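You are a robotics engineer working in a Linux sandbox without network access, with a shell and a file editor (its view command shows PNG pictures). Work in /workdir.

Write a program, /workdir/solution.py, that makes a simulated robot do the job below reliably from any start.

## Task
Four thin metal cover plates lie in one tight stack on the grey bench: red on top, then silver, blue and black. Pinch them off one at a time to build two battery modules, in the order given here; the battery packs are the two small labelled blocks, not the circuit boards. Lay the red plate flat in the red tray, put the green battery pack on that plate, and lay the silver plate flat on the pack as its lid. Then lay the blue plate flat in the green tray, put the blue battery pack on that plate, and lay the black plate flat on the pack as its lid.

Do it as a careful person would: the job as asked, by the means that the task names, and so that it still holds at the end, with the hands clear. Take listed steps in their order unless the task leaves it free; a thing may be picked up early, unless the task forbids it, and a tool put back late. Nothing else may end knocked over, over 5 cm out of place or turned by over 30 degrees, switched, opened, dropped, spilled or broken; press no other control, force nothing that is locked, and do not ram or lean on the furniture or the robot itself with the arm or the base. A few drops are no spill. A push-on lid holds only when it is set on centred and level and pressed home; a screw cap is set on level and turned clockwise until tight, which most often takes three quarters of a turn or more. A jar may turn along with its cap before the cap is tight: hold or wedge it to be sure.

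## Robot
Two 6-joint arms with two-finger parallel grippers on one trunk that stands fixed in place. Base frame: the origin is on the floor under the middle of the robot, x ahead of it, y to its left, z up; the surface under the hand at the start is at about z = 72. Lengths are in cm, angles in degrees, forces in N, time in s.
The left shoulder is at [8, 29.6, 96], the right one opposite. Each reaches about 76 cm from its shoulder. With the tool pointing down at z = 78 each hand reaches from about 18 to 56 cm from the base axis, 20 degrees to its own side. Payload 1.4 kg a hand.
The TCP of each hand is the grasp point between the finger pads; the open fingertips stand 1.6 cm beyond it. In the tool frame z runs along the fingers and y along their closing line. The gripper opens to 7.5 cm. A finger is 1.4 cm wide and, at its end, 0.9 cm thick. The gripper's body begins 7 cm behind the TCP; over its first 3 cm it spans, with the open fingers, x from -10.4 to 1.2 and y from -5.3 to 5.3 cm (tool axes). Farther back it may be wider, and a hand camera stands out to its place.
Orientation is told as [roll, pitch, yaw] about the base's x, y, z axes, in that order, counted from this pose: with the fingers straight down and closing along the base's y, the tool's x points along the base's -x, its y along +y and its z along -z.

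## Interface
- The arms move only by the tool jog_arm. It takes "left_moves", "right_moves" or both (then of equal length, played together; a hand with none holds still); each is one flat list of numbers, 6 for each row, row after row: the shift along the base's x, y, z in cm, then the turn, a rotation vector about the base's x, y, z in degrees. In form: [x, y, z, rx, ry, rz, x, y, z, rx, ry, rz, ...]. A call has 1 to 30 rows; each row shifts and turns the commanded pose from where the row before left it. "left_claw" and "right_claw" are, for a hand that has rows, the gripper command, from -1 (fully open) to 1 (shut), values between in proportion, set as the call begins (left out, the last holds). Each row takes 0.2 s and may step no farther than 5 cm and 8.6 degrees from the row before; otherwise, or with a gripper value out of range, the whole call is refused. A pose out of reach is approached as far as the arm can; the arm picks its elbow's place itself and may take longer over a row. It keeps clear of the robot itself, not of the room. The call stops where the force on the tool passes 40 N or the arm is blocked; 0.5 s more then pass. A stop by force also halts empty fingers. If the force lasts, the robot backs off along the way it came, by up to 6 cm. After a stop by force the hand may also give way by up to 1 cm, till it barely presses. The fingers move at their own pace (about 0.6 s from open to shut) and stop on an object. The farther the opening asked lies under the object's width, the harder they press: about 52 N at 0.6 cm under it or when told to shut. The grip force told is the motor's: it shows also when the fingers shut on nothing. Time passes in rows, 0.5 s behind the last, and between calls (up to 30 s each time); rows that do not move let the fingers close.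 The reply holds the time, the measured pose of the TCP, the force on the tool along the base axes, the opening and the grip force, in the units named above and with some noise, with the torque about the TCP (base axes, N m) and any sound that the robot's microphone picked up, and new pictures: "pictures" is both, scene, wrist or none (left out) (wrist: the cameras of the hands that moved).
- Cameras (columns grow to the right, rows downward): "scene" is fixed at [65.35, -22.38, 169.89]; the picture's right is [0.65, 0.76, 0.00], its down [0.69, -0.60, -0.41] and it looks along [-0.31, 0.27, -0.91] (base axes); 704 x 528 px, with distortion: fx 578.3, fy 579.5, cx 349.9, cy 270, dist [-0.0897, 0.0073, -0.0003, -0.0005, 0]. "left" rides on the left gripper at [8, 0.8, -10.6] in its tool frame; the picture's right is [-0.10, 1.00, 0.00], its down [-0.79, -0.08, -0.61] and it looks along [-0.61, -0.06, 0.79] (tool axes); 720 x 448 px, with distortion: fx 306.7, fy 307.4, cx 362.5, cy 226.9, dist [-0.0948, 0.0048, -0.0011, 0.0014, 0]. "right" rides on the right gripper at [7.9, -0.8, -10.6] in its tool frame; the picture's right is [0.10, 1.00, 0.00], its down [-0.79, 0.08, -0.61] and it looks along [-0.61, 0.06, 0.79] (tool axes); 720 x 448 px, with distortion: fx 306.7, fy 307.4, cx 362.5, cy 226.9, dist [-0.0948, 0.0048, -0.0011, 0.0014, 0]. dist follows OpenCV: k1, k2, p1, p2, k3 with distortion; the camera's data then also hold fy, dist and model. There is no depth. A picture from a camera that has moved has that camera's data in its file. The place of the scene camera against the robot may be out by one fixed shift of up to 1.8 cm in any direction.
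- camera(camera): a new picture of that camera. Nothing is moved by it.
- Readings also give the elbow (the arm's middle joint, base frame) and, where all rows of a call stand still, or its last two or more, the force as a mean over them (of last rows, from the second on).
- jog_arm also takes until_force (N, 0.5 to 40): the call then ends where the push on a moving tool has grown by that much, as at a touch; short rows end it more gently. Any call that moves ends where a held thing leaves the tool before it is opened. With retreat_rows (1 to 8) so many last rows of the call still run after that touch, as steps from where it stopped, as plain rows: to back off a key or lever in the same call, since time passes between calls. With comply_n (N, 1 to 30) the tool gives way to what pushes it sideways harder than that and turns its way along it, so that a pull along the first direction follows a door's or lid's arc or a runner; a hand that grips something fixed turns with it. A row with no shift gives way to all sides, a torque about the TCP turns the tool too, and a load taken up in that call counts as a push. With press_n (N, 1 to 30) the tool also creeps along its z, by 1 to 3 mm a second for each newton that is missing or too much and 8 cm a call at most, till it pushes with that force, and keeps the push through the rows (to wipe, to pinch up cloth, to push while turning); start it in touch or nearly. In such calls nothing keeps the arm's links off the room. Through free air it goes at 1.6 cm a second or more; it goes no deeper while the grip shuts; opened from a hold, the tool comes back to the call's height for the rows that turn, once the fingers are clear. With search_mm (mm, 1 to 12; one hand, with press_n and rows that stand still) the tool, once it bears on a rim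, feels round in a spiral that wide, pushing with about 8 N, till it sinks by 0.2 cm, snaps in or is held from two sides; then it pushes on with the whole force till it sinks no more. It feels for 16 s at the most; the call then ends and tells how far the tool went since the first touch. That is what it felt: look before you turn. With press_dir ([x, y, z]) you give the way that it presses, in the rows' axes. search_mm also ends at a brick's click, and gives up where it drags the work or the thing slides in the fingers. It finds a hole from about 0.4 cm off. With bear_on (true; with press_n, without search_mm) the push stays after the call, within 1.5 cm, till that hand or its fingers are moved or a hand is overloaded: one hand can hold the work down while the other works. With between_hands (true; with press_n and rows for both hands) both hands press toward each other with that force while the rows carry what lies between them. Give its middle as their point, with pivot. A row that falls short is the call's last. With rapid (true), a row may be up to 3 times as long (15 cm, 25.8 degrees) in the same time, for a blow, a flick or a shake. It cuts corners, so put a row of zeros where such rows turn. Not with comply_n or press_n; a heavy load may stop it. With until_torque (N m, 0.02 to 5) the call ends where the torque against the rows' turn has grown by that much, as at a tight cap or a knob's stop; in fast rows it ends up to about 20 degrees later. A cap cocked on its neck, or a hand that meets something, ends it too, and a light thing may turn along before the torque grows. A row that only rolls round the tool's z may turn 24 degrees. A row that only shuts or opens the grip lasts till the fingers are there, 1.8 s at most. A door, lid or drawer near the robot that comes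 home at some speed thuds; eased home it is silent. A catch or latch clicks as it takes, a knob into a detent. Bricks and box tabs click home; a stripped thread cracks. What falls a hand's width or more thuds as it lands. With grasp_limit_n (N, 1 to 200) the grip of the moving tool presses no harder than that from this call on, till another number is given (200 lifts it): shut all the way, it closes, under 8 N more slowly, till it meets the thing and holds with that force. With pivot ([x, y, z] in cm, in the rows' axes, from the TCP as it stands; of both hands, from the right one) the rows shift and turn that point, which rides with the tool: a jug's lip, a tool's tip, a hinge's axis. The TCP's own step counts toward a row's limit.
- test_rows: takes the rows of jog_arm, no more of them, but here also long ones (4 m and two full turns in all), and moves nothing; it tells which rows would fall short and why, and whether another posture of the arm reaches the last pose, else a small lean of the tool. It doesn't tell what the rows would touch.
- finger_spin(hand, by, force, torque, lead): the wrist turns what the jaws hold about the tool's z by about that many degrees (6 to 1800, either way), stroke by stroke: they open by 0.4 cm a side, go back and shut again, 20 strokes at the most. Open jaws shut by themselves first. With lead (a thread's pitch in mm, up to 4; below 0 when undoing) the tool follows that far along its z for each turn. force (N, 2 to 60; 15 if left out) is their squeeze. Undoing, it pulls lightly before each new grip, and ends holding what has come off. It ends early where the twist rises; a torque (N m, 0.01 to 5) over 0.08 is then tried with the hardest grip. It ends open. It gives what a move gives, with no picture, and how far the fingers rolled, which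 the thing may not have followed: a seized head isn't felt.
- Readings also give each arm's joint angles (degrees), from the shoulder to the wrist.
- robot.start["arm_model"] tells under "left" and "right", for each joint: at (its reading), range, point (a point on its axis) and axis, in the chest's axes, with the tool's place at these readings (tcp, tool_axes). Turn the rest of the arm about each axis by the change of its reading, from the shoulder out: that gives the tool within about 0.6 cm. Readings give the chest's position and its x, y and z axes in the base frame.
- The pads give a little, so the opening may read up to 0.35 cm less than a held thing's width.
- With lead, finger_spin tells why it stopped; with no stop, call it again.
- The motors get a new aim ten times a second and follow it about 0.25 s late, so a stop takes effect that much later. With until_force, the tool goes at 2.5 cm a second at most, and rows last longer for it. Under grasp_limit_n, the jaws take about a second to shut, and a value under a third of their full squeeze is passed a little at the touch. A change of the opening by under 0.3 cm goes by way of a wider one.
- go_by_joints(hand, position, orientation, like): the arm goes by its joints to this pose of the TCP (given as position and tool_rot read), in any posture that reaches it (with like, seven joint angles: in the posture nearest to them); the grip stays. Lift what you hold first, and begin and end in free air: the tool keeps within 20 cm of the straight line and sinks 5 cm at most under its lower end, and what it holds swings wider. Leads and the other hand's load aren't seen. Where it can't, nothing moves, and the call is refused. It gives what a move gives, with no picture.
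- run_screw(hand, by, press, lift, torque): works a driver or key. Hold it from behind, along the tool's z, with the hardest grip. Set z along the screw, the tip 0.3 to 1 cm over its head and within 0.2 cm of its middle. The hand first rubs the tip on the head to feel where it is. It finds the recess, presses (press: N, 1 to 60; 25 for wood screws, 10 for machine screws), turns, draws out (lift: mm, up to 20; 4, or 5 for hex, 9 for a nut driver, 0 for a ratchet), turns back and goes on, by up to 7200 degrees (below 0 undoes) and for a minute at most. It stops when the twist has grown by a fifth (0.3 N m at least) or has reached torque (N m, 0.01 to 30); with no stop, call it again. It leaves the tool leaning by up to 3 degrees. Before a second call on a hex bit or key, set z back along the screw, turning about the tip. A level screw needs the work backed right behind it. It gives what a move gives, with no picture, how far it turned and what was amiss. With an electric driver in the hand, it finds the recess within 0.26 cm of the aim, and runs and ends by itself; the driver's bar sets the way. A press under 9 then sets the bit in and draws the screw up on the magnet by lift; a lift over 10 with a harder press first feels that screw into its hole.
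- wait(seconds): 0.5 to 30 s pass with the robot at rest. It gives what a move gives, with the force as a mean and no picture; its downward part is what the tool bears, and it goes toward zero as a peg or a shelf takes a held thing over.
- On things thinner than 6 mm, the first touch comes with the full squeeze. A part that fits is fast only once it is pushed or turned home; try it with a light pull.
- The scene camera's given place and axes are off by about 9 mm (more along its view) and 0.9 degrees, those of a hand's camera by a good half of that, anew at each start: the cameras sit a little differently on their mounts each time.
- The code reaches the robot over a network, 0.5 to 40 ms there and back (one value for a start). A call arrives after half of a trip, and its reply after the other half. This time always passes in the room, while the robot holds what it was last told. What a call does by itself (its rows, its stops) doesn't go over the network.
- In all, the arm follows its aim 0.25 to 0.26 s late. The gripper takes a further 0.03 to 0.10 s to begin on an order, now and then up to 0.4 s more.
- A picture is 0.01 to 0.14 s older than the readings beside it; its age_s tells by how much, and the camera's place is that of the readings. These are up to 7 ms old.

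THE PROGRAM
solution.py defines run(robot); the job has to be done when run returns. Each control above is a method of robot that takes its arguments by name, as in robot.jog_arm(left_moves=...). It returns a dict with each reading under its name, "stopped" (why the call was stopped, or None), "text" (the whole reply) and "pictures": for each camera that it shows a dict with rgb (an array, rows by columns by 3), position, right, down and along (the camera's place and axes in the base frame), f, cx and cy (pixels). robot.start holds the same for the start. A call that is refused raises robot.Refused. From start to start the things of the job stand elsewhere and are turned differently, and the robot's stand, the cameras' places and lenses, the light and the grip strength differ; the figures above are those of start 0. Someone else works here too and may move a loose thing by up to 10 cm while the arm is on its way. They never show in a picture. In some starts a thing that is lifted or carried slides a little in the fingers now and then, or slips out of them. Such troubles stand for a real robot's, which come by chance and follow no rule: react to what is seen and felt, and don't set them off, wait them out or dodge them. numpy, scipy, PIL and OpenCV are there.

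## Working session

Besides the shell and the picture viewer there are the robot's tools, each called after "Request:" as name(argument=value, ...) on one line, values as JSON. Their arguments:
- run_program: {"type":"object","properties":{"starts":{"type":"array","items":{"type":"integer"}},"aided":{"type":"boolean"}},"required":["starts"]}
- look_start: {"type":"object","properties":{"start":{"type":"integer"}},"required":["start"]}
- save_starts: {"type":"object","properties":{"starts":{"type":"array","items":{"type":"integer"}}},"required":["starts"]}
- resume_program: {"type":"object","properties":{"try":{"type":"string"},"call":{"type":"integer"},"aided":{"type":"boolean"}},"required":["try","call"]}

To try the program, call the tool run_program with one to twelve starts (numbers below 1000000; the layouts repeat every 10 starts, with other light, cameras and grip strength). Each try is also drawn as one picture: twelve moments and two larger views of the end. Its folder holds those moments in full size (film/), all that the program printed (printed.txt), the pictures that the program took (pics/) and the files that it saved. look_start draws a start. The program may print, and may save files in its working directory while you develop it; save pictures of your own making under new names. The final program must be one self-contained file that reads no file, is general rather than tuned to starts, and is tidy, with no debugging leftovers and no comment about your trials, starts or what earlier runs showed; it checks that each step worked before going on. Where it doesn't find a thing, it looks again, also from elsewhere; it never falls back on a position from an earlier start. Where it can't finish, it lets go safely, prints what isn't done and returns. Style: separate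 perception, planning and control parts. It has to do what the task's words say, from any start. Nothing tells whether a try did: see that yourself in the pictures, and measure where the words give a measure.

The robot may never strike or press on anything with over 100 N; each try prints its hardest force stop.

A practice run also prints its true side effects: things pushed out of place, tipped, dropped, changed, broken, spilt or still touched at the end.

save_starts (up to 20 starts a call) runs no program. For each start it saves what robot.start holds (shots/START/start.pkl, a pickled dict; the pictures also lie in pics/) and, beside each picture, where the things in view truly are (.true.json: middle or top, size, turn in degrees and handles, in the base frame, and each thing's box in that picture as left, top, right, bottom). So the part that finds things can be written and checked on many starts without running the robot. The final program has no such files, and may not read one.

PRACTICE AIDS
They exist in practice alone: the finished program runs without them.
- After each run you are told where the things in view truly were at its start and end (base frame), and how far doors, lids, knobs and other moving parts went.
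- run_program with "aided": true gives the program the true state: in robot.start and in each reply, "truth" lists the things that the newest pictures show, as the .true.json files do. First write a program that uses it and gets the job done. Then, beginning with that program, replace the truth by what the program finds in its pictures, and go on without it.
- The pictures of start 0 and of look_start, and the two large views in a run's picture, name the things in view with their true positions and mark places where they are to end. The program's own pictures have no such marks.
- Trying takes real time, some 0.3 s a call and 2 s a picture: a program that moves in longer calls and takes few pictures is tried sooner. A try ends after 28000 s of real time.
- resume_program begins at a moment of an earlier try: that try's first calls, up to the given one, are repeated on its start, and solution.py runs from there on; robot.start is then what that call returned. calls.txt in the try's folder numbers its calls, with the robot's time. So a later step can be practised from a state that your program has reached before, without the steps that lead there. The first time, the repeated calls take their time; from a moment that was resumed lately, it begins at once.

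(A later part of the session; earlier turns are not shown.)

```bash
cd /workdir && ls && ls src dev && wc -l src/*.py && cat build.sh && ls runs 2>/dev/null | tail -20
```

```text
__pycache__
bak
build.sh
dev
pics
runs
shots
solution.py
src
start0
dev:
D.pkl
E.pkl
a1.py
a2.py
a3.py
a4.py
a5.py
a6.py
a7.py
b1.py
b2.py
b3.py
b4.py
base.py
c1.py
c2.py
c3.py
c4.py
c5.py
cov.py
d1.py
drop.py
e1.py
e2.py
e3.py
e4.py
e5.py
e6.py
e7.py
e8.py
ed.py
hook.py
i1.py
kin.py
lg.sh
load.py
m1.py
m2.py
m3.py
m4.py
p1.py
p2.py
r1.py
r2.py
rec.py
rim.py
sil.py
sv.py
t1.py
t2.py
t3.py
t4.py
t5.py
t6.py
t7.py
vis.py
wb.py
xlib.py

src:
00_head.py
10_geometry.py
20_views.py
30_outlines.py
40_calibration.py
50_world.py
60_planning.py
70_control.py
80_handling.py
90_job.py
   37 src/00_head.py
  166 src/10_geometry.py
  111 src/20_views.py
  249 src/30_outlines.py
  159 src/40_calibration.py
  311 src/50_world.py
  285 src/60_planning.py
  165 src/70_control.py
  254 src/80_handling.py
  186 src/90_job.py
 1923 total
#!/bin/bash
cd /workdir; cat src/[0-9]*.py "$@" > solution.py; python3 -m py_compile solution.py && echo built
017_start5
018_start30
018_start31
018_start32
018_start33
018_start35
018_start38
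019_start40
019_start41
019_start46
019_start48
020_start44
020_start47
020_start49
025_start100
025_start117
025_start157
025_start173
025_start47
025_start49
```

```bash
cd /workdir && cat dev/lg.sh; dev/lg.sh 025_start173 'STOP|not where|Not done|stopped' 80
```

```text
#!/bin/bash
# lg.sh RUN from-regex [lines]
grep -v 'give\|module cpu' /workdir/runs/$1/out.txt | awk '/^  look/{v=$2; next} {print v, $0}' | awk '!/track .* True vis .* sup (0\.9|1\.0)/ || /tilt [1-9]/' | grep -v 'track the .* tray True' | awk -v p="$2" '$0~p{f=1} f' | head -${3:-60} | cut -c1-150
v20    STOP 81 stopped in row 8 (left hand): the force on the tool passed its limit at 42 N (the readings are from after the stop); the commanded pose
v20 the left arm stopped: stopped in row 8 (left hand): the force on the tool passed its limit at 42 N (the readings are from after the stop); the com
v21  TAKE the green pack n88 t170 left deep risk 1.6 strain 0.0 [ -1.5   0.    0.6   0.    0.  180. ]
v22     track the green pack False  err [-1.34  6.62 -0.  ] yaw 1 tilt 0/0
v22     seek the green pack  True cpu 1.3 merit 1.00 vis 1.00 at [29.2  26.32 72.  ] err [-0.48  0.69 -0.  ] yaw 1 tilt 0/0
v22 the green pack is not where it was
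v22  FIND the green pack n91 [25.22 33.22 22.29 30.29]
v23     seek the green pack  True cpu 1.2 merit 1.00 vis 1.00 at [29.02 26.09 72.  ] err [-0.67  0.49 -0.  ] yaw 1 tilt 0/0
v25  TAKE the green pack n99 t186 left deep risk 0.0 strain 0.0 [  0.    0.    0.6   0.    0.  180. ]
v27   clasp True n106 t197 [-0.05  0.07 -0.32  0.24  0.35  0.01] 3.73 25.3
v28   let go n114 t210 [ 0.09  0.01 -0.1   0.04  0.06  0.15]
v29   RESULT the green pack [-0.04 -0.11  0.    0.01 -0.03 -0.32]
v30  TAKE the silver plate n123 t228 right shallow risk 0.6 strain 0.0 [  0.    0.    0.1   0.    0.  180. ]
v33   felt -0.05 deeper 0.00 [ 0.    0.   -0.05  0.78 -0.   -0.  ]
v33   pinch True n143 t258 [-0.02  0.23 -0.01  0.44  0.31  0.14] 4.93 10.9
v35   let go n153 t274 [ 0.12 -0.02 -0.23  0.24  0.35 -0.08]
v36   RESULT the silver plate [-0.2   0.11  0.01 -0.    0.11  0.09]
v36  TAKE the blue plate n158 t279 right shallow risk 0.6 strain 0.0 [0.  0.  0.1 0.  0.  0. ]
v39   felt -0.09 deeper 0.00 [ 0.   -0.   -0.09 -0.07 -0.    0.  ]
v39   pinch True n180 t320 [-0.02  0.05 -0.01  0.1   0.06 -0.21] 4.96 11.1
v41   let go n189 t334 [-0.12  0.04 -0.07  0.23  0.57 -0.05]
v42     track the blue plate True vis 1.00 sup 0.87 sur 1 err [-0.03  0.59  0.  ] yaw 2 tilt 0/0
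v42   RESULT the blue plate [-0.04 -0.01 -0.02  0.05  0.02  0.76]
v43  TAKE the blue pack n198 t354 left deep risk 0.6 strain 0.0 [  0.23   0.     0.71   0.   -16.     0.  ]
v45   clasp True n205 t365 [-0.13 -0.06 -0.26 -0.12  0.17 -0.01] 3.73 25.1
v46   let go n213 t380 [ 0.02 -0.   -0.13 -0.08 -0.    0.04]
v47   RESULT the blue pack [  -0.      0.1     0.     -0.04    0.01 -179.76]
v48  TAKE the black plate n222 t399 right shallow risk 0.6 strain 0.0 [0.  0.  0.1 0.  0.  0. ]
v51   felt -0.15 deeper 0.00 [ 0.    0.   -0.15 -0.43 -0.    0.  ]
v51   pinch True n241 t425 [ 0.1  -0.09 -0.03 -0.07  0.12  0.27] 4.93 11.8
v52   let go n249 t440 [ 0.02 -0.05 -0.08  0.2   0.32 -0.01]
v53   RESULT the black plate [  -0.16    0.04   -0.      0.04    0.01 -179.67]
v54     track the green pack None  err [-0.4   0.6  -0.01] yaw 1 tilt 0/0
v54     track the red plate None  err [-0.36  0.53 -0.01] yaw 1 tilt 0/0
v55     track the black plate True vis 1.00 sup 0.78 sur 4 err [ 0.03  0.67 -0.01] yaw 1 tilt 0/0
v55     track the blue pack None  err [-0.14  0.81 -0.01] yaw 2 tilt 0/0
v55     track the blue plate None  err [-0.1   0.67 -0.01] yaw 2 tilt 0/0
v55 end n261 t474 cpu 66
```

```bash
cd /workdir && cat src/00_head.py src/10_geometry.py src/20_views.py
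```

```text
"""Builds two battery modules from a tight stack of four thin cover plates.

Perception fits the outlines of the known things to the pictures and, from the same fits,
calibrates the soft arms and the cameras. Planning chooses grips, places and routes that the arms
reach. Control moves an arm against its joint friction. The job does each step, looks whether it
worked, and redoes what did not. Lengths are in cm, angles in degrees, forces in N.
"""

from collections import Counter, defaultdict
from contextlib import suppress
from copy import copy
from dataclasses import dataclass, replace
from itertools import compress, product

import cv2
import numpy as np
from scipy.linalg import block_diag
from scipy.spatial.transform import Rotation

SIDES = ("left", "right")
BENCH_Z = 72.0
BENCH_AREA = np.array([[20.0, 76.0], [-48.0, 52.0]])
CARRY_Z = BENCH_Z + 4.4
TIP_BEYOND_TCP = 1.6
TIP_EDGE = 0.25
FULL_OPENING = 7.5
PINCH_DEPTH = 0.1
TRAY_FLOOR = 0.4
TRAY_INSIDE = (18.8, 11.8)


class Setback(Exception):
    """A step did not work; the job looks again and retries."""


class Lost(Exception):
    """A thing was not found, so the job cannot go on."""


# ---------------------------------------------------------------------------
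# Geometry
# ---------------------------------------------------------------------------

def rotation(vector):
    """Matrix of a rotation vector in degrees."""
    return cv2.Rodrigues(np.radians(np.asarray(vector, float)))[0]


def rotation_vector(matrix):
    """Rotation vector, in degrees, of a matrix."""
    return Rotation.from_matrix(matrix).as_rotvec(degrees=True)


def attitude(yaw, lean=0.0, roll=0.0):
    """Axes turned by yaw, with the fingers leaning forward and the closing line rolled."""
    return rotation([0, 0, yaw]) @ rotation([0, -lean, 0]) @ rotation([roll, 0, 0])


def wrapped(angle, period=360.0):
    return (angle + period / 2) % period - period / 2


def skew(v):
    return np.array([[0, -v[2], v[1]], [v[2], 0, -v[0]], [-v[1], v[0], 0]])


def nearest_rotation(matrix):
    left, _, right = np.linalg.svd(matrix)
    return left @ right


def twist_transfer(offset):
    """Maps a small twist (cm, degrees) at one point to the same motion at a point that far away."""
    matrix = np.eye(6)
    matrix[:3, 3:] = -np.radians(skew(offset))
    return matrix


def twist_axes(R):
    """Maps a twist given in the axes R to the axes that R is given in."""
    return np.kron(np.eye(2), R)


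class Pose:
    """A rigid placement. Things have x along their length and z up; a hand has its origin between
    the fingertips, y along the closing line and z from the fingertips toward the wrist."""

    def __init__(self, p=(0.0, 0.0, 0.0), R=None):
        self.p = np.array(p, float)
        self.R = np.eye(3) if R is None else R

    @classmethod
    def level(cls, x, y, z, yaw):
        return cls([x, y, z], attitude(yaw))

    @classmethod
    def of_twist(cls, twist):
        return cls(twist[:3], rotation(twist[3:]))

    def __matmul__(self, other):
        if isinstance(other, Pose):
            return Pose(self.p + self.R @ other.p, self.R @ other.R)
        return np.asarray(other, float) @ self.R.T + self.p

    @property
    def inverse(self):
        return Pose(-self.R.T @ self.p, self.R.T)

    @property
    def twist(self):
        return np.r_[self.p, rotation_vector(self.R)]

    @property
    def yaw(self):
        return np.degrees(np.arctan2(self.R[1, 0], self.R[0, 0]))

    @property
    def tilt(self):
        return np.degrees(np.arccos(np.clip(self.R[2, 2], -1, 1)))

    def shifted(self, shift):
        return Pose(self.p + shift, self.R)

    def raised(self, height):
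        return self.shifted([0, 0, height])

    def turned(self, angle):
        """The same placement turned about its own z axis."""
        return Pose(self.p, self.R @ attitude(angle))

    def step_to(self, other):
        """Shift and turn, in the outer axes, that lead from this placement to the other."""
        return np.r_[other.p - self.p, rotation_vector(other.R @ self.R.T)]

    def distance(self, other):
        """Distance as seen from above."""
        return np.linalg.norm(self.p[:2] - other.p[:2])


class Chain:
    """The nominal kinematics of one arm: it swings, bends in three joints, rolls and spins."""

    MOVING = [0, 1, 3, 4, 5, 6]
    SQUARE = np.array([0.0, 0.0, 90.0, 90.0, 90.0, 0.0])
    TOOL_IN_HAND = Pose([0, 0, TIP_BEYOND_TCP], np.diag([-1.0, 1.0, -1.0]))

    def __init__(self, start, side):
        model = start["arm_model"][side]
        chest = Pose(start["chest position"], nearest_rotation(np.transpose(start["chest axes"])))
        tool = chest @ Pose(model["tcp"], nearest_rotation(np.transpose(model["tool_axes"])))
        axes = np.array(model["axis"])[self.MOVING] @ chest.R.T
        self.side = side
        self.limits = np.array(model["range"])[self.MOVING]
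        self.hand, self.axes, self.points = self.bend(
            tool @ self.TOOL_IN_HAND.inverse, axes / np.linalg.norm(axes, axis=1, keepdims=True),
            chest @ np.array(model["point"])[self.MOVING], self.SQUARE - np.array(model["at"])[self.MOVING])
        self.wrist = np.r_[self.points[5, :2], self.points[4, 2]]

    @staticmethod
    def bend(hand, axes, points, angles):
        """The hand, the joints' axes and points on them, after the joints have turned by these angles."""
        link, new_axes, new_points = Pose(), [], []
        for axis, point, angle in zip(axes, points, angles):
            new_axes.append(link.R @ axis)
            new_points.append(link @ point)
            turn = rotation(axis * angle)
            link = link @ Pose(point - turn @ point, turn)
        return link @ hand, np.array(new_axes), np.array(new_points)

    def forward(self, joints):
        """The hand, and the twist that one degree of each joint gives it."""
        hand, axes, points = self.bend(self.hand, self.axes, self.points, joints - self.SQUARE)
        return hand, np.vstack([np.radians(np.cross(axes, hand.p - points)).T, axes.T])

    def inverse(self, hand):
        """The joint angles, elbow up, that put the hand there; None if the arm is too short."""
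        wrist = hand @ (self.hand.inverse @ self.wrist) - self.points[0]
        swing = np.degrees(np.arctan2(wrist[1], wrist[0]))
        pitch, roll, spin = Rotation.from_matrix(attitude(-swing) @ hand.R).as_euler("YXZ", degrees=True)
        links = np.diff(np.vstack([self.points[:4], self.wrist]), axis=0)
        mount, upper, fore, last = links[:, 0] + 1j * links[:, 2]
        goal = np.hypot(*wrist[:2]) + 1j * wrist[2] - mount - last * np.exp(-1j * np.radians(pitch))
        cosine = (abs(goal) ** 2 - abs(upper) ** 2 - abs(fore) ** 2) / (2 * abs(upper * fore))
        if abs(cosine) > 1:
            return None
        elbow = np.angle(fore / upper) + np.arccos(cosine)
        shoulder, elbow = np.degrees([np.angle((upper + fore * np.exp(-1j * elbow)) / goal), elbow])
        angles = np.array([swing, shoulder, elbow, pitch - shoulder - elbow, roll, spin])
        return self.SQUARE + angles * np.sign(self.axes.sum(1))

    def read_hand(self, reading):
        roll, pitch, yaw = reading[self.side + "_tool_rot"]
        R = attitude(yaw, -pitch, roll)
        return Pose(reading[self.side + "_position"] - TIP_BEYOND_TCP * R[:, 2], R)

    def read_joints(self, reading):
        """The joint angles, sharpened by the finer reading of the tool's position."""
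        joints = np.array(reading[self.side + "_joint angles"])[self.MOVING]
        hand, jacobian = self.forward(joints)
        weight = np.array([6.0, 6.0, 6.0, 1.0, 1.0, 1.0])
        system = np.vstack([jacobian * weight[:, None], np.eye(6)])
        error = np.r_[hand.step_to(self.read_hand(reading)) * weight, np.zeros(6)]
        return joints + np.linalg.lstsq(system, error, rcond=None)[0]


# ---------------------------------------------------------------------------
# Perception: pictures
# ---------------------------------------------------------------------------

LEAST_CHROMA = {"red": 0.3, "green": 0.15, "blue": 0.24}
GREYS = {"silver": (0.25, 9.0), "black": (-1.0, 0.62)}


class View:
    """One picture with its lens, and the calibration's best guess of where it was taken from."""

    def __init__(self, camera, picture, joints=None):
        self.camera, self.joints = camera, joints
        self.focal = np.array([picture["f"], picture.get("fy", picture["f"])])
        self.centre = np.array([picture["cx"], picture["cy"]])
        self.distortion = np.array(picture.get("dist", np.zeros(5)), float)
        self.pose = reported_pose(picture)
        self.doubt = np.zeros((6, 6))
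        self.image = picture["rgb"].astype(np.float32)
        self.hidden = np.zeros(self.image.shape[:2], np.uint8)
        self.image /= bench_grey(self.image, self.colours(self.project(level_grid(BENCH_AREA, 1.0, BENCH_Z))))

    def pixels(self, local):
        """Pixels of points given in the camera's axes; far outside the picture where not in view."""
        depth = np.maximum(local[..., 2], 1e-3)
        x, y = local[..., 0] / depth, local[..., 1] / depth
        r2 = x * x + y * y
        k1, k2, p1, p2, k3 = self.distortion
        radial = 1 + r2 * (k1 + r2 * (k2 + r2 * k3))
        bent = np.stack([x * radial + 2 * p1 * x * y + p2 * (r2 + 2 * x * x),
                         y * radial + 2 * p2 * x * y + p1 * (r2 + 2 * y * y)], -1)
        return np.where((r2 < 3.5)[..., None], bent * self.focal + self.centre, -1e4)

    def project(self, points):
        return self.pixels(self.pose.inverse @ points)

    def doubt_at(self, pose):
        """Covariance, in its own axes, that the camera's uncertainty lends to a thing's pose."""
        transfer = twist_axes(pose.R.T) @ twist_transfer(pose.p - self.pose.p)
        return transfer @ self.doubt @ transfer.T

    def behind(self, solids, margin):
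        """A copy of the view that these convex solids, widened by a margin in pixels, block."""
        view = copy(self)
        view.hidden = self.hidden.copy()
        for corners in solids:
            local = self.pose.inverse @ corners
            if local[:, 2].max() > 0:
                local[:, 2] = np.maximum(local[:, 2], 0.56 * np.linalg.norm(local[:, :2], axis=1) + 1e-3)
                hull = cv2.convexHull(np.round(self.pixels(local)).astype(np.int32))
                cv2.fillConvexPoly(view.hidden, hull, 1)
                cv2.polylines(view.hidden, [hull], True, 1, 2 * int(margin) + 1)
        return view

    def colours(self, pixels):
        """Colours at a grid of pixels; not a number outside the picture and where it is blocked."""
        where = pixels.astype(np.float32)
        colours = cv2.remap(self.image, where, None, cv2.INTER_LINEAR, borderValue=(np.nan,) * 3)
        colours[cv2.remap(self.hidden, where, None, cv2.INTER_NEAREST) > 0] = np.nan
        return colours


def reported_pose(picture):
    axes = np.transpose([picture["right"], picture["down"], picture["along"]])
    return Pose(picture["position"], nearest_rotation(axes))


def level_grid(area, spacing, height):
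    """Rows and columns of points that cover an area at this height."""
    xs, ys = np.meshgrid(*(np.arange(low, high, spacing) for low, high in area))
    return np.dstack([xs, ys, np.full(xs.shape, height)])


def bench_grey(image, samples):
    """The colour that the well lit bench has in an image, given samples of which most show the bench."""
    samples = np.vstack([samples[np.isfinite(samples[..., 0])], np.zeros(3)]) + 1
    cast = np.median(samples / samples.mean(1, keepdims=True), axis=0)
    colours = image[::5, ::5].reshape(-1, 3) / cast
    light = colours.mean(1)
    greys = light[(np.ptp(colours, axis=1) < 0.25 * light) & (light > np.percentile(light, 60))]
    return cast * max(np.median(greys if len(greys) else light), 1)


def chroma(colours, name):
    red, green, blue = np.moveaxis(colours, -1, 0)
    if name == "red":
        return red - np.maximum(green, blue)
    if name == "green":
        return green - np.maximum(np.maximum(red, 2.5 * red - 1.5 * blue), 1.4 * blue - 0.4 * green)
    return blue - np.maximum(red, 2 * green - blue)


def purity(colours, name):
    """Above 1 where the colours pass as the named one."""
    light = colours.mean(-1)
    if name in GREYS:
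        darkest, lightest = GREYS[name]
        neutral = 2 - np.ptp(colours, axis=-1) / (0.25 * light + 0.05)
        return np.minimum(neutral, 1 + 5 * np.minimum(light - darkest, lightest - light))
    return chroma(colours, name) / (LEAST_CHROMA[name] * (light + 0.06))


def hand_solids(opening):
    """Corners, in the hand's axes, of the two fingers and the gripper's body."""
    finger = np.array([[-0.4, 0, 0], [0.25, 0, 0], [-0.4, 0.3, 0], [0.8, 0, 1.6], [-0.5, 0.7, 2.4],
                       [2.6, 0, 8.0], [-1.3, 0, 7.0], [-1.3, 2.0, 6.4], [-0.6, 2.0, 8.6]])
    finger[:, 1] += opening / 2
    body = np.array(list(product((-0.6, 4.0), (-4.0, 4.0), (7.9, 11.0))))
    return [finger, finger * [1, -1, 1], body]
```

```bash
cd /workdir && cat src/60_planning.py src/70_control.py
```

```text
# ---------------------------------------------------------------------------
# Planning
# ---------------------------------------------------------------------------

@dataclass
class Grip:
    """A way to take a thing across its width: the hand, in the thing's axes, as it closes and as it holds."""

    closing: Pose
    holding: Pose
    shallow: bool
    risk: float
    side: str = None
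    strain: float = 0.0
    spin: float = 0.0

    @property
    def cost(self):
        return self.risk + self.strain


class Planner:
    """Chooses grips, places, viewpoints and routes that the arms reach without strain."""

    RELAY_COST = 9.0
    CLEARANCES = (0.0, 0.35, 0.8)
    TIPPING = Pose([0, 0, 0.8], attitude(0, 0, 45))
    FINGER_SECTIONS = ((0.0, -0.4, 0.3, 0.55), (0.9, -0.9, 1.1, 0.8), (2.2, -1.0, 1.4, 1.0), (3.6, -1.1, 1.8, 1.3))
    HAND_CORNERS = np.array([[x, y, z] for (x, z), y in product(((10.4, 8.6), (-10.5, 10.0)), (-4.0, 4.0))])

    def __init__(self, world):
        self.world, self.models = world, world.calibration.models
        self.tried = defaultdict(list)

    def strain(self, side, hand):
        """How near this pose is to the ends of the arm's reach (infinite beyond), and the wrist's spin."""
        model = self.models[side]
        joints = model.joints_for(hand)
        if joints is None or not 29 < joints[2] < 150:
            return np.inf, 0.0
        if (joints < model.chain.limits[:, 0] + 4).any() or (joints > model.chain.limits[:, 1] - 4).any():
            return np.inf, 0.0
        return (max(0, 50 - joints[2]) / 18) ** 2 + (max(0, abs(joints[5]) - 95) / 20) ** 2, joints[5]

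    def column_strain(self, side, hand):
        """The same for coming down to this pose from above."""
        strain, spin = self.strain(side, hand)
        return (strain if np.isinf(strain) else max(strain, self.strain(side, hand.raised(6))[0])), spin

    def has_room(self, hands, gaps, obstacles, margin=0.0):
        """Whether the hand clears the obstacles at each pose, while its fingers move between two gaps."""
        fingers = np.array([[x, sign * y, z] for z, back, front, thickness in self.FINGER_SECTIONS
                            for x in np.linspace(back - margin, front + margin, 6) for sign in (-1, 1)
                            for y in np.linspace(gaps[0] / 2, gaps[1] / 2 + thickness + margin, 7)])
        points = np.array([hand @ fingers for hand in hands])
        lowest = np.array([(hand @ self.HAND_CORNERS)[:, 2].min() for hand in hands])
        return (points[..., 2] > ground(points, obstacles) - 0.05).all(1) & (lowest > BENCH_Z + 3.5)

    def repeats(self, thing, side, hand):
        """How often the hand has been about there, in the thing's axes, in vain."""
        return sum(other_side == side and other.distance(hand) < 0.5 and abs(wrapped(other.yaw - hand.yaw)) < 20
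                   for other_side, other in self.tried[thing])

    @staticmethod
    def plate_grips(shape, plain):
        """Grips on a plate's edges, each finger reaching just beneath its face or well beyond it."""
        _, width, thickness = shape.size
        reaches = (PINCH_DEPTH, 0.4, 0.65)
        depths = zip(reaches, reaches) if plain else product(reaches, repeat=2)
        places, leans = ((0,), (0, 7, 14)) if plain else (np.arange(-4, 5) * 0.8, (0, 7, 14, -12, 24, -24))
        for (right, left), along, lean in product(depths, places, leans):
            shallow = min(right, left) == PINCH_DEPTH
            if not shallow or 0 <= lean <= 14 and abs(along) < 3:
                roll = np.degrees((right - left) / width)
                tips = Pose([along, 0, thickness - (right + left) / 2], attitude(0, lean, roll))
                hand = tips @ Pose([TIP_EDGE * np.sign(lean), 0, 0])
                askew = np.array([lean / 6, along / 1.2, roll / 3] if shallow else [lean / 16, along / 2.4, roll / 5])
                yield Grip(hand, hand, shallow, askew @ askew + 0.65 - min(right, left))

    @staticmethod
    def pack_grips(shape, plain):
        """Grips on a pack's sides; a rolled hand reaches farther, and the pack turns to its fingers."""
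        places, rolls = ((0,), (0,)) if plain else ((0, 1.5, -1.5), (0, 7, -7, 14, -14, 19, -19))
        for depth, along, lean, roll in product((1.6, 1.1), places, (0, 8, 16, 24, 31), rolls):
            tips = [along + 0.8 * np.tan(np.radians(lean)), 0, shape.size[2] - depth + lean / 150]
            holding = Pose(tips, attitude(0, lean))
            closing = holding.raised(2.0 * np.sin(np.radians(abs(roll)))) @ Pose(R=attitude(0, 0, roll))
            askew = np.array([lean / 20, along / 1.2, roll / 8, (1.6 - depth) / 0.4])
            if depth > 1.5 or abs(roll) < 10:
                yield Grip(closing, holding, False, askew @ askew)

    def grips(self, thing, pose, plain=False):
        """The grips, or just the plain ones, with which the arms can take the thing there, the easiest first."""
        shape, obstacles, grips = thing.shape, self.world.around(thing), []
        can_feel = pose.tilt < 12 and len(self.world.firm_spots(thing, pose)) > 0
        ways = [replace(grip, closing=turn @ grip.closing, holding=turn @ grip.holding)
                for grip in (self.plate_grips if shape is PLATE else self.pack_grips)(shape, plain)
                for turn in (Pose(), Pose().turned(180)) if can_feel or not grip.shallow]
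        deepest = [(pose @ grip.closing).raised(-0.25 if shape is PLATE and not grip.shallow else 0) for grip in ways]
        fitting, *roomy = (self.has_room(deepest, (shape.size[1] - 0.6, shape.opening), obstacles, margin)
                           for margin in self.CLEARANCES)
        tightness = 1.6 * np.logical_not(roomy).sum(0)
        for (grip, tight), side in product(compress(zip(ways, tightness), fitting), SIDES):
            strain, spin = self.column_strain(side, pose @ grip.closing)
            if np.isfinite(strain):
                risk = grip.risk + tight + 3 * (grip.shallow and pose.tilt > 1)
                strain += 0 if plain else self.repeats(thing, side, grip.closing) * (1 if grip.shallow else 2)
                grips.append(replace(grip, risk=risk, side=side, strain=strain, spin=spin))
        return sorted(grips, key=lambda grip: grip.cost)

    def touches(self, plate, grip):
        """For each finger, where its tip is in the hand, and the hand, in the plate's axes, as it alone touches."""
        spots, closing = self.world.firm_spots(plate, plate.pose), grip.closing
        lean = np.degrees(np.arcsin(closing.R[2, 0]))
        across = attitude(closing.yaw)[:, 1]
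        if not len(spots):
            raise Setback(f"{plate} would tip at a touch")
        touches = []
        for sign in (-1, 1):
            spot = spots[np.linalg.norm(spots - closing.p - 1.3 * sign * across, axis=1).argmin()]
            half = np.clip((PLATE.opening / 2 + sign * spot @ across) / 2, 0.8, 2.2)
            tip = np.array([-TIP_EDGE * np.sign(round(lean)), sign * half, 0])
            touches.append((tip, Pose(spot, attitude(closing.yaw, lean, -2.5 * sign)) @ Pose(-tip)))
        return touches

    def facing(self, grip, goal):
        """The cost of bringing a held thing to the goal the easier way round, and the goal turned that way."""
        options = []
        for turned in (goal, Pose(goal.p, attitude(180) @ goal.R)):
            strain, spin = self.column_strain(grip.side, turned @ grip.holding)
            options.append((strain + abs(spin - grip.spin) / 200, turned))
        return min(options, key=lambda option: option[0])

    def transfer(self, grips, goal, limit=np.inf):
        """The cost, under a limit, of the best of these grips for bringing a thing to the goal, and that grip."""
        best, tried = (limit, None), set()
        for grip in grips:
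            key = grip.side, grip.holding.p.tobytes(), grip.holding.R.tobytes()
            if grip.cost < best[0] and key not in tried:
                tried.add(key)
                cost = grip.cost + self.facing(grip, goal)[0]
                best = (cost, grip) if cost < best[0] else best
        return best

    def module_place(self, tray, parts):
        """The pose in the tray at which the parts, each given with its grips, are stacked most easily."""
        places = [((along / 4) ** 2 + (across / 1.8) ** 2 + (0.8 if yaw % 90 else 0),
                   tray.pose @ Pose.level(along, across, TRAY_FLOOR, yaw))
                  for along, across, yaw in product((0, 2, -2, 4.3, -4.3), (0, 1.4, -1.4), range(0, 180, 15))]
        plate, best, lowest = parts[0][0], None, 8 * self.RELAY_COST
        for cost, place in sorted(places, key=lambda option: option[0]):
            if cost >= lowest:
                break
            room = np.vstack([place @ PLATE.footprint(0.8), place @ ring(2.0, PLATE.opening + 2.2, 0.05, 0.0)])
            if np.abs(ground(room, self.world.around(plate)) - place.p[2]).max() > 0.15:
                continue
            goal = place
            for thing, grips in parts:
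                direct, grip = self.transfer(grips, goal, min(self.RELAY_COST, lowest - cost))
                cost += direct
                if grip is None and cost < lowest:
                    cost += self.transfer(self.grips(thing, goal, plain=True), goal, lowest - cost)[0]
                goal = goal.raised(thing.shape.size[2])
            if cost < lowest:
                best, lowest = place, cost
        return best

    def spare_place(self, view, thing, grips, near, onward=None):
        """A bare spot of the bench, and a grip for it, from which an arm can bring the thing on to a goal.
        A pack on its side is to be set down there beyond its tipping point."""
        cluttered, surroundings = self.world.clutter(view), self.world.known
        margin, posture = (5.0, self.TIPPING) if thing.shape is PACK_ON_SIDE else (2.0, Pose())
        points = [np.array([x, y, BENCH_Z]) for x, y in product(range(27, 58, 3), range(-42, 43, 3))]
        best, lowest = (None, None), np.inf
        for point, yaw in product(sorted(points, key=lambda point: np.linalg.norm(point - near)), (0, 45, 90, 135)):
            spot, detour = Pose(point, attitude(yaw)), np.linalg.norm(point - near) / 10
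            if detour >= lowest:
                break
            room = spot @ thing.shape.footprint(margin)
            if (ground(room, surroundings) > BENCH_Z).any() or cluttered(room):
                continue
            cost, grip = self.transfer(grips, spot @ posture, min(lowest - detour, 3 * self.RELAY_COST))
            if grip:
                cost += self.transfer(self.grips(thing.taken_as(thing.shapes[0]), spot, plain=True), onward or spot)[0]
            if grip and detour + cost < lowest:
                best, lowest = (spot @ posture, grip), detour + cost
        return best

    def slides(self, thing):
        """Costs and halfway and end poses of the straight ways along which the thing slides, never uphill."""
        least = 6 if self.tried[thing] else 1.5
        for heading in range(0, 360, 20):
            way, stations = attitude(heading)[:, 0], []
            for distance in np.arange(0, 12.1, 0.5):
                stations.append(self.world.rest(thing, thing.pose.shifted(way * distance)))
                if stations[-1].p[2] > min(station.p[2] for station in stations) + 0.06:
                    break
                if distance in (2, 3, 4, 5.5, 7.5, 9.5, 12):
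                    yield max(distance, 2 * least - distance) / 4, stations[len(stations) // 2], stations[-2]

    def rubbing_hand(self, thing, halfway, end):
        """The cost, the arm and its fingertips' pose, in the thing's axes, that best slide the thing to the end."""
        pose, (length, width, height) = thing.pose, thing.shape.size
        way = (end.p - pose.p) / end.distance(pose)
        lead = (way @ pose.R - 10 * pose.R[2])[:2] * (1 if thing.shape is PLATE else -1)
        ideal = np.r_[lead / np.abs(lead / [length / 2 - 1.3, width / 2 - 1.3]).max(), height]
        firm = self.world.firm_spots(thing, pose)
        spots = [ideal, np.array([0, 0, height]), ideal * [1, -1, 1], ideal * [-1, 1, 1]]
        options = []
        for spot, lean, yaw in product(spots, (0, 15, 30), range(0, 360, 30)):
            spot = firm[np.linalg.norm(firm - spot, axis=1).argmin()] if len(firm) else spot
            hands = [Pose(station @ spot, attitude(yaw, lean)) for station in (pose, halfway, end)]
            options.append((np.linalg.norm(spot - ideal) / 3 + lean / 15, hands))
        best = (np.inf, None, None)
        for cost, hands in sorted(options, key=lambda option: option[0]):
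            raised = [hand.raised(0.4) for hand in hands]
            if cost < best[0] and self.has_room(raised, (0, 0.6), self.world.around(thing), 0.5).all():
                for side in SIDES:
                    offset = pose.inverse @ hands[0]
                    strain = max(self.column_strain(side, hand)[0] for hand in hands[::2])
                    total = cost + strain + 2 * self.repeats(thing, side, offset)
                    best = (total, side, offset) if total < best[0] else best
        return best

    def drag(self, view, thing):
        """The arm, its fingertips' pose on the thing, and where it slides the thing so that it can be gripped."""
        cluttered, best, lowest = self.world.clutter(view), None, 30
        for cost, halfway, end in sorted(self.slides(thing), key=lambda slide: slide[0]):
            if cost < lowest and not any(cluttered(pose @ thing.shape.footprint(0.8)) for pose in (halfway, end)):
                cost += min((grip.risk + grip.strain / 3 for grip in self.grips(thing, end, plain=True)), default=15)
                effort, side, offset = self.rubbing_hand(thing, halfway, end) if cost < lowest else (np.inf, None, None)
                if cost + effort < lowest:
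                    best, lowest = (side, offset, end), cost + effort
        return best

    def heading(self, side, point):
        """The yaw at which the arm reaches straight out to this point."""
        x, y, _ = point - self.models[side].shoulder.p
        return np.degrees(np.arctan2(y, x))

    def viewpoint(self, side, point, height, turn=0.0, lean=0.0):
        """A pose at that height, turned and leaning about as asked, from which the camera sees the point."""
        for ahead, extra, swing in product((0, 4, 8, 12, 18, 24), (0, 15), (0, 20, -20, 45, -45, 90, -90)):
            level = Pose.level(*point[:2], BENCH_Z + height, self.heading(side, point) + turn + swing)
            hand = level @ Pose([4 - ahead, 0, 0], attitude(0, lean + extra))
            if self.strain(side, hand)[0] < 1.5:
                return hand
        return None

    def sweep(self, area):
        """Arms and poses from which the hands' cameras see an area bit by bit, its middle first."""
        xs, ys = (np.linspace(low, high, 2 * int((high - low) / step) + 3)[1::2]
                  for (low, high), step in zip(area, (10, 18)))
        points = sorted(product(xs, ys), key=lambda point: np.linalg.norm(point - area.mean(1)))
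        for turn, (x, y) in product((0, 70), points):
            side = "left" if y > 0 else "right"
            hand = self.viewpoint(side, np.array([x, y, BENCH_Z]), 13, turn * np.sign(y))
            if hand:
                yield side, hand

    def standoff(self, side, hand, sideways):
        """A pose a little beyond this one, and so far to the side, from which the camera sees under a load."""
        options = [hand.shifted(attitude(hand.yaw) @ [beyond, part * sideways, 0])
                   for part, beyond in product((1, 0.5, 0), (2.5, 1.2, 0))]
        return next((pose for pose in options if self.strain(side, pose)[0] < 3), hand)

    def route(self, side, start, end, shunned=()):
        """Joint angles along an even way between two postures, bowed away from some points if it can be."""
        model, shares = self.models[side], np.linspace(0, 1, 13)
        plain = np.linspace(start, end, len(shares))
        hands = [model.hand(joints) for joints in plain]
        heights = np.linspace(hands[0].p[2], hands[-1].p[2], len(shares))
        chord = hands[-1].p - hands[0].p
        best, lowest = plain, np.inf
        for bow in (0, 0.1, -0.1, 0.2, -0.2, 0.3, -0.3):
            bowed = [Pose([*(hand.p[:2] + bow * np.sin(np.pi * share) * chord[1::-1] * [1, -1]), height], hand.R)
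                     for hand, share, height in zip(hands, shares, heights)][1:-1]
            nearness = sum(max(0, 9 - hand.distance(Pose(point))) ** 2 for hand, point in product(bowed, shunned))
            if nearness + 40 * abs(bow) < lowest:
                path = [model.joints_for(hand) for hand in bowed]
                if all(joints is not None and 25 < joints[2] < 153 for joints in path):
                    best, lowest = [start, *path, end], nearness + 40 * abs(bow)
        return best


# ---------------------------------------------------------------------------
# Control
# ---------------------------------------------------------------------------

class Arm:
    """Moves one hand to true poses, aiming each joint beyond its goal by what friction holds it back."""

    FRICTION = np.array([0.25, 0.65, 0.45, 0.3, 0.2, 0.2])
    GIVE = 0.05
    SHOULDER = np.array([0.0, 1.0, 0.0, 0.0, 0.0, 0.0])

    def __init__(self, robot, model):
        self.robot, self.model, self.chain, self.side = robot, model, model.chain, model.chain.side
        self.read(robot.start)
        self.aim, self.adrift = self.joints, True
        self.lag, self.lag_joints, self.landings = np.zeros(6), np.zeros(6), 0

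    def read(self, reading):
        self.reading = reading
        self.joints = self.chain.read_joints(reading)
        self.opening = reading[self.side + "_opening"]
        self.squeeze = reading[self.side + "_grasp_force"]

    def tool_at(self, joints):
        return self.chain.forward(joints)[0] @ Chain.TOOL_IN_HAND

    @property
    def hand(self):
        return self.model.hand(self.joints)

    @property
    def holds(self):
        return self.squeeze > 4 and self.opening > 1.5

    def joints_for(self, hand):
        joints = self.model.joints_for(hand)
        if joints is None or (joints < self.chain.limits[:, 0]).any() or (joints > self.chain.limits[:, 1]).any():
            raise Setback(f"a pose is out of the {self.side} arm's reach")
        return joints

    def jog(self, rows, **options):
        """Plays rows; tells what was amiss, if anything."""
        try:
            self.read(self.robot.jog_arm(**{self.side + "_moves": np.ravel(rows).tolist()}, **options))
        except self.robot.Refused as refusal:
            return str(refusal)
        return self.reading["stopped"] or "out of reach" in self.reading["text"] and "out of reach"

    def send(self, aims, **options):
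        """Commands these joint angles one after the other."""
        rows = []
        for aim in aims:
            step = self.tool_at(self.aim).step_to(self.tool_at(aim))
            count = int(max(np.linalg.norm(step[:3]) / 4.8, np.linalg.norm(step[3:]) / 8.3)) + 1
            rows += [step / count] * count
            self.aim = aim
        for first in range(0, len(rows), 30):
            held = self.holds
            fault = self.jog(rows[first:first + 30], **options)
            if fault:
                self.aim, self.adrift = self.joints, True
                raise Setback(f"the {self.side} arm stopped: {fault}")
            if held and not self.holds and not options:
                raise Setback(f"the {self.side} hand lost its load")

    def anchor(self):
        """Sets the robot's commanded pose outright, which is not known at the start and after a stop."""
        hand = self.chain.forward(self.aim)[0]
        yaw, pitch, roll = Rotation.from_matrix(hand.R).as_euler("ZYX", degrees=True)
        with suppress(self.robot.Refused):
            self.read(self.robot.go_by_joints(hand=self.side, position=self.tool_at(self.aim).p.tolist(),
                                              orientation=[roll, pitch, yaw], like=np.insert(self.aim, 2, 0).tolist()))
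            self.adrift = bool(self.reading["stopped"])

    def aims_along(self, path, speed):
        """Aims that ease along a path of joint angles at up to that many cm, or twice the degrees, a row."""
        tools = [self.tool_at(joints) for joints in path]
        steps = np.array([before.step_to(after) for before, after in zip(tools, tools[1:])])
        efforts = np.max([np.linalg.norm(steps[:, :3], axis=1), np.linalg.norm(steps[:, 3:], axis=1) / 2.2,
                          np.abs(np.diff(path, axis=0)).max(1) / 2], axis=0)
        marks = np.r_[0, np.cumsum(efforts + 1e-6)]
        shares = (1 - np.cos(np.linspace(0, np.pi, int(1.57 * marks[-1] / speed) + 4))) / 2
        joints = np.transpose([np.interp(shares * marks[-1], marks, angles) for angles in np.transpose(path)])
        senses = np.clip(np.diff(joints, axis=0) / np.diff(shares)[:, None] / 0.6, -1, 1)
        return list(joints[1:] + self.FRICTION * senses)

    def follow(self, path):
        """Swings along a path of joint angles."""
        aims = self.aims_along(path, speed=4.5)
        self.send(aims + aims[-1:])

    def line(self, start, goal):
        """Joint angles along the straight line between two poses."""
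        step = start.step_to(goal)
        return [self.joints_for(Pose(start.p + share * step[:3], rotation(share * step[3:]) @ start.R))
                for share in np.linspace(0, 1, 6)]

    def slide(self, *goals):
        """Goes through poses along straight lines, the last at a gentler pace."""
        aims = []
        for start, goal in zip((self.hand, *goals), goals):
            aims += self.aims_along(self.line(start, goal), speed=1.2 if goal is goals[-1] else 2.5)
        self.send(aims + aims[-1:])

    def hop(self, goal):
        """Rises 2 cm over a pose and comes down on it, always alike, so that the joints lag alike."""
        joints = self.joints_for(goal)
        rise = self.joints_for(goal.raised(2)) - joints
        if not self.landings or np.abs(joints - self.lag_joints).max() > 8:
            self.lag, self.landings = -self.FRICTION * np.clip(rise / 0.6, -1, 1), 0
        self.lag_joints = joints
        low = joints + self.lag
        top = low + rise - 1.2 * self.SHOULDER
        clear = self.aim + rise / 2 - 1.2 * self.SHOULDER
        descent = [low + share * rise for share in (0.75, 0.5, 0.25, 0, 0, 0)]
        self.send([clear, top, top, *descent, low - 0.65 * self.lag])
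        return joints - self.joints

    def land(self, goal, higher, lower):
        """Hops onto a pose, learning the lag, until the hand rests no more than so much higher or lower."""
        held_up = 0
        for _ in range(20):
            shortfall = self.hop(goal)
            self.landings += 1
            self.lag = self.lag + shortfall * max(1 / self.landings, 0.25)
            height = self.hand.p[2] - goal.p[2]
            if -lower < height < higher and self.hand.distance(goal) < 0.28:
                return
            held_up = held_up + 1 if height > higher else 0
            if held_up > 4:
                break
        self.landings = 0
        raise Setback(f"the {self.side} hand does not settle")

    def feel_down(self):
        """Lowers the hand, by the shoulder alone, until something bears it; tells how far the arm gives."""
        step = 0.55 * self.SHOULDER / abs(self.chain.forward(self.joints)[1][2, 1])
        for _ in range(4):
            before = self.hand
            self.send([self.aim + step] * 2)
            if self.hand.p[2] > before.p[2] - 0.15:
                return self.GIVE * (self.aim - self.joints - self.FRICTION) @ self.SHOULDER
        raise Setback(f"the {self.side} hand felt nothing beneath it")

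    def rub(self, shift):
        """Moves the hand by this shift, aiming farther by what it will lag, while the shoulder bears down."""
        goal = self.hand.shifted(shift * (1 + 0.5 / np.linalg.norm(shift)))
        aims = self.aims_along(self.line(self.hand, goal), speed=0.6)
        self.send([aim + 0.9 * self.SHOULDER for aim in aims + aims[-1:]])

    def relax(self):
        """Takes the push off the shoulder."""
        self.send([self.aim + self.SHOULDER * (self.joints - self.aim - 0.3)] * 2)

    def lift(self, height):
        """Rises from a touch, at first by the shoulder alone so as to drag nothing along."""
        goal = self.hand.raised(height)
        self.send([self.aim + self.SHOULDER * (self.joints - self.aim - angle) for angle in (0.5, 1.0, 1.5)])
        self.slide(goal)

    def set_opening(self, opening):
        claw = float(np.clip(1 - 2 * opening / FULL_OPENING, -1, 1))
        self.send([self.aim], **{self.side + "_claw": claw})
```

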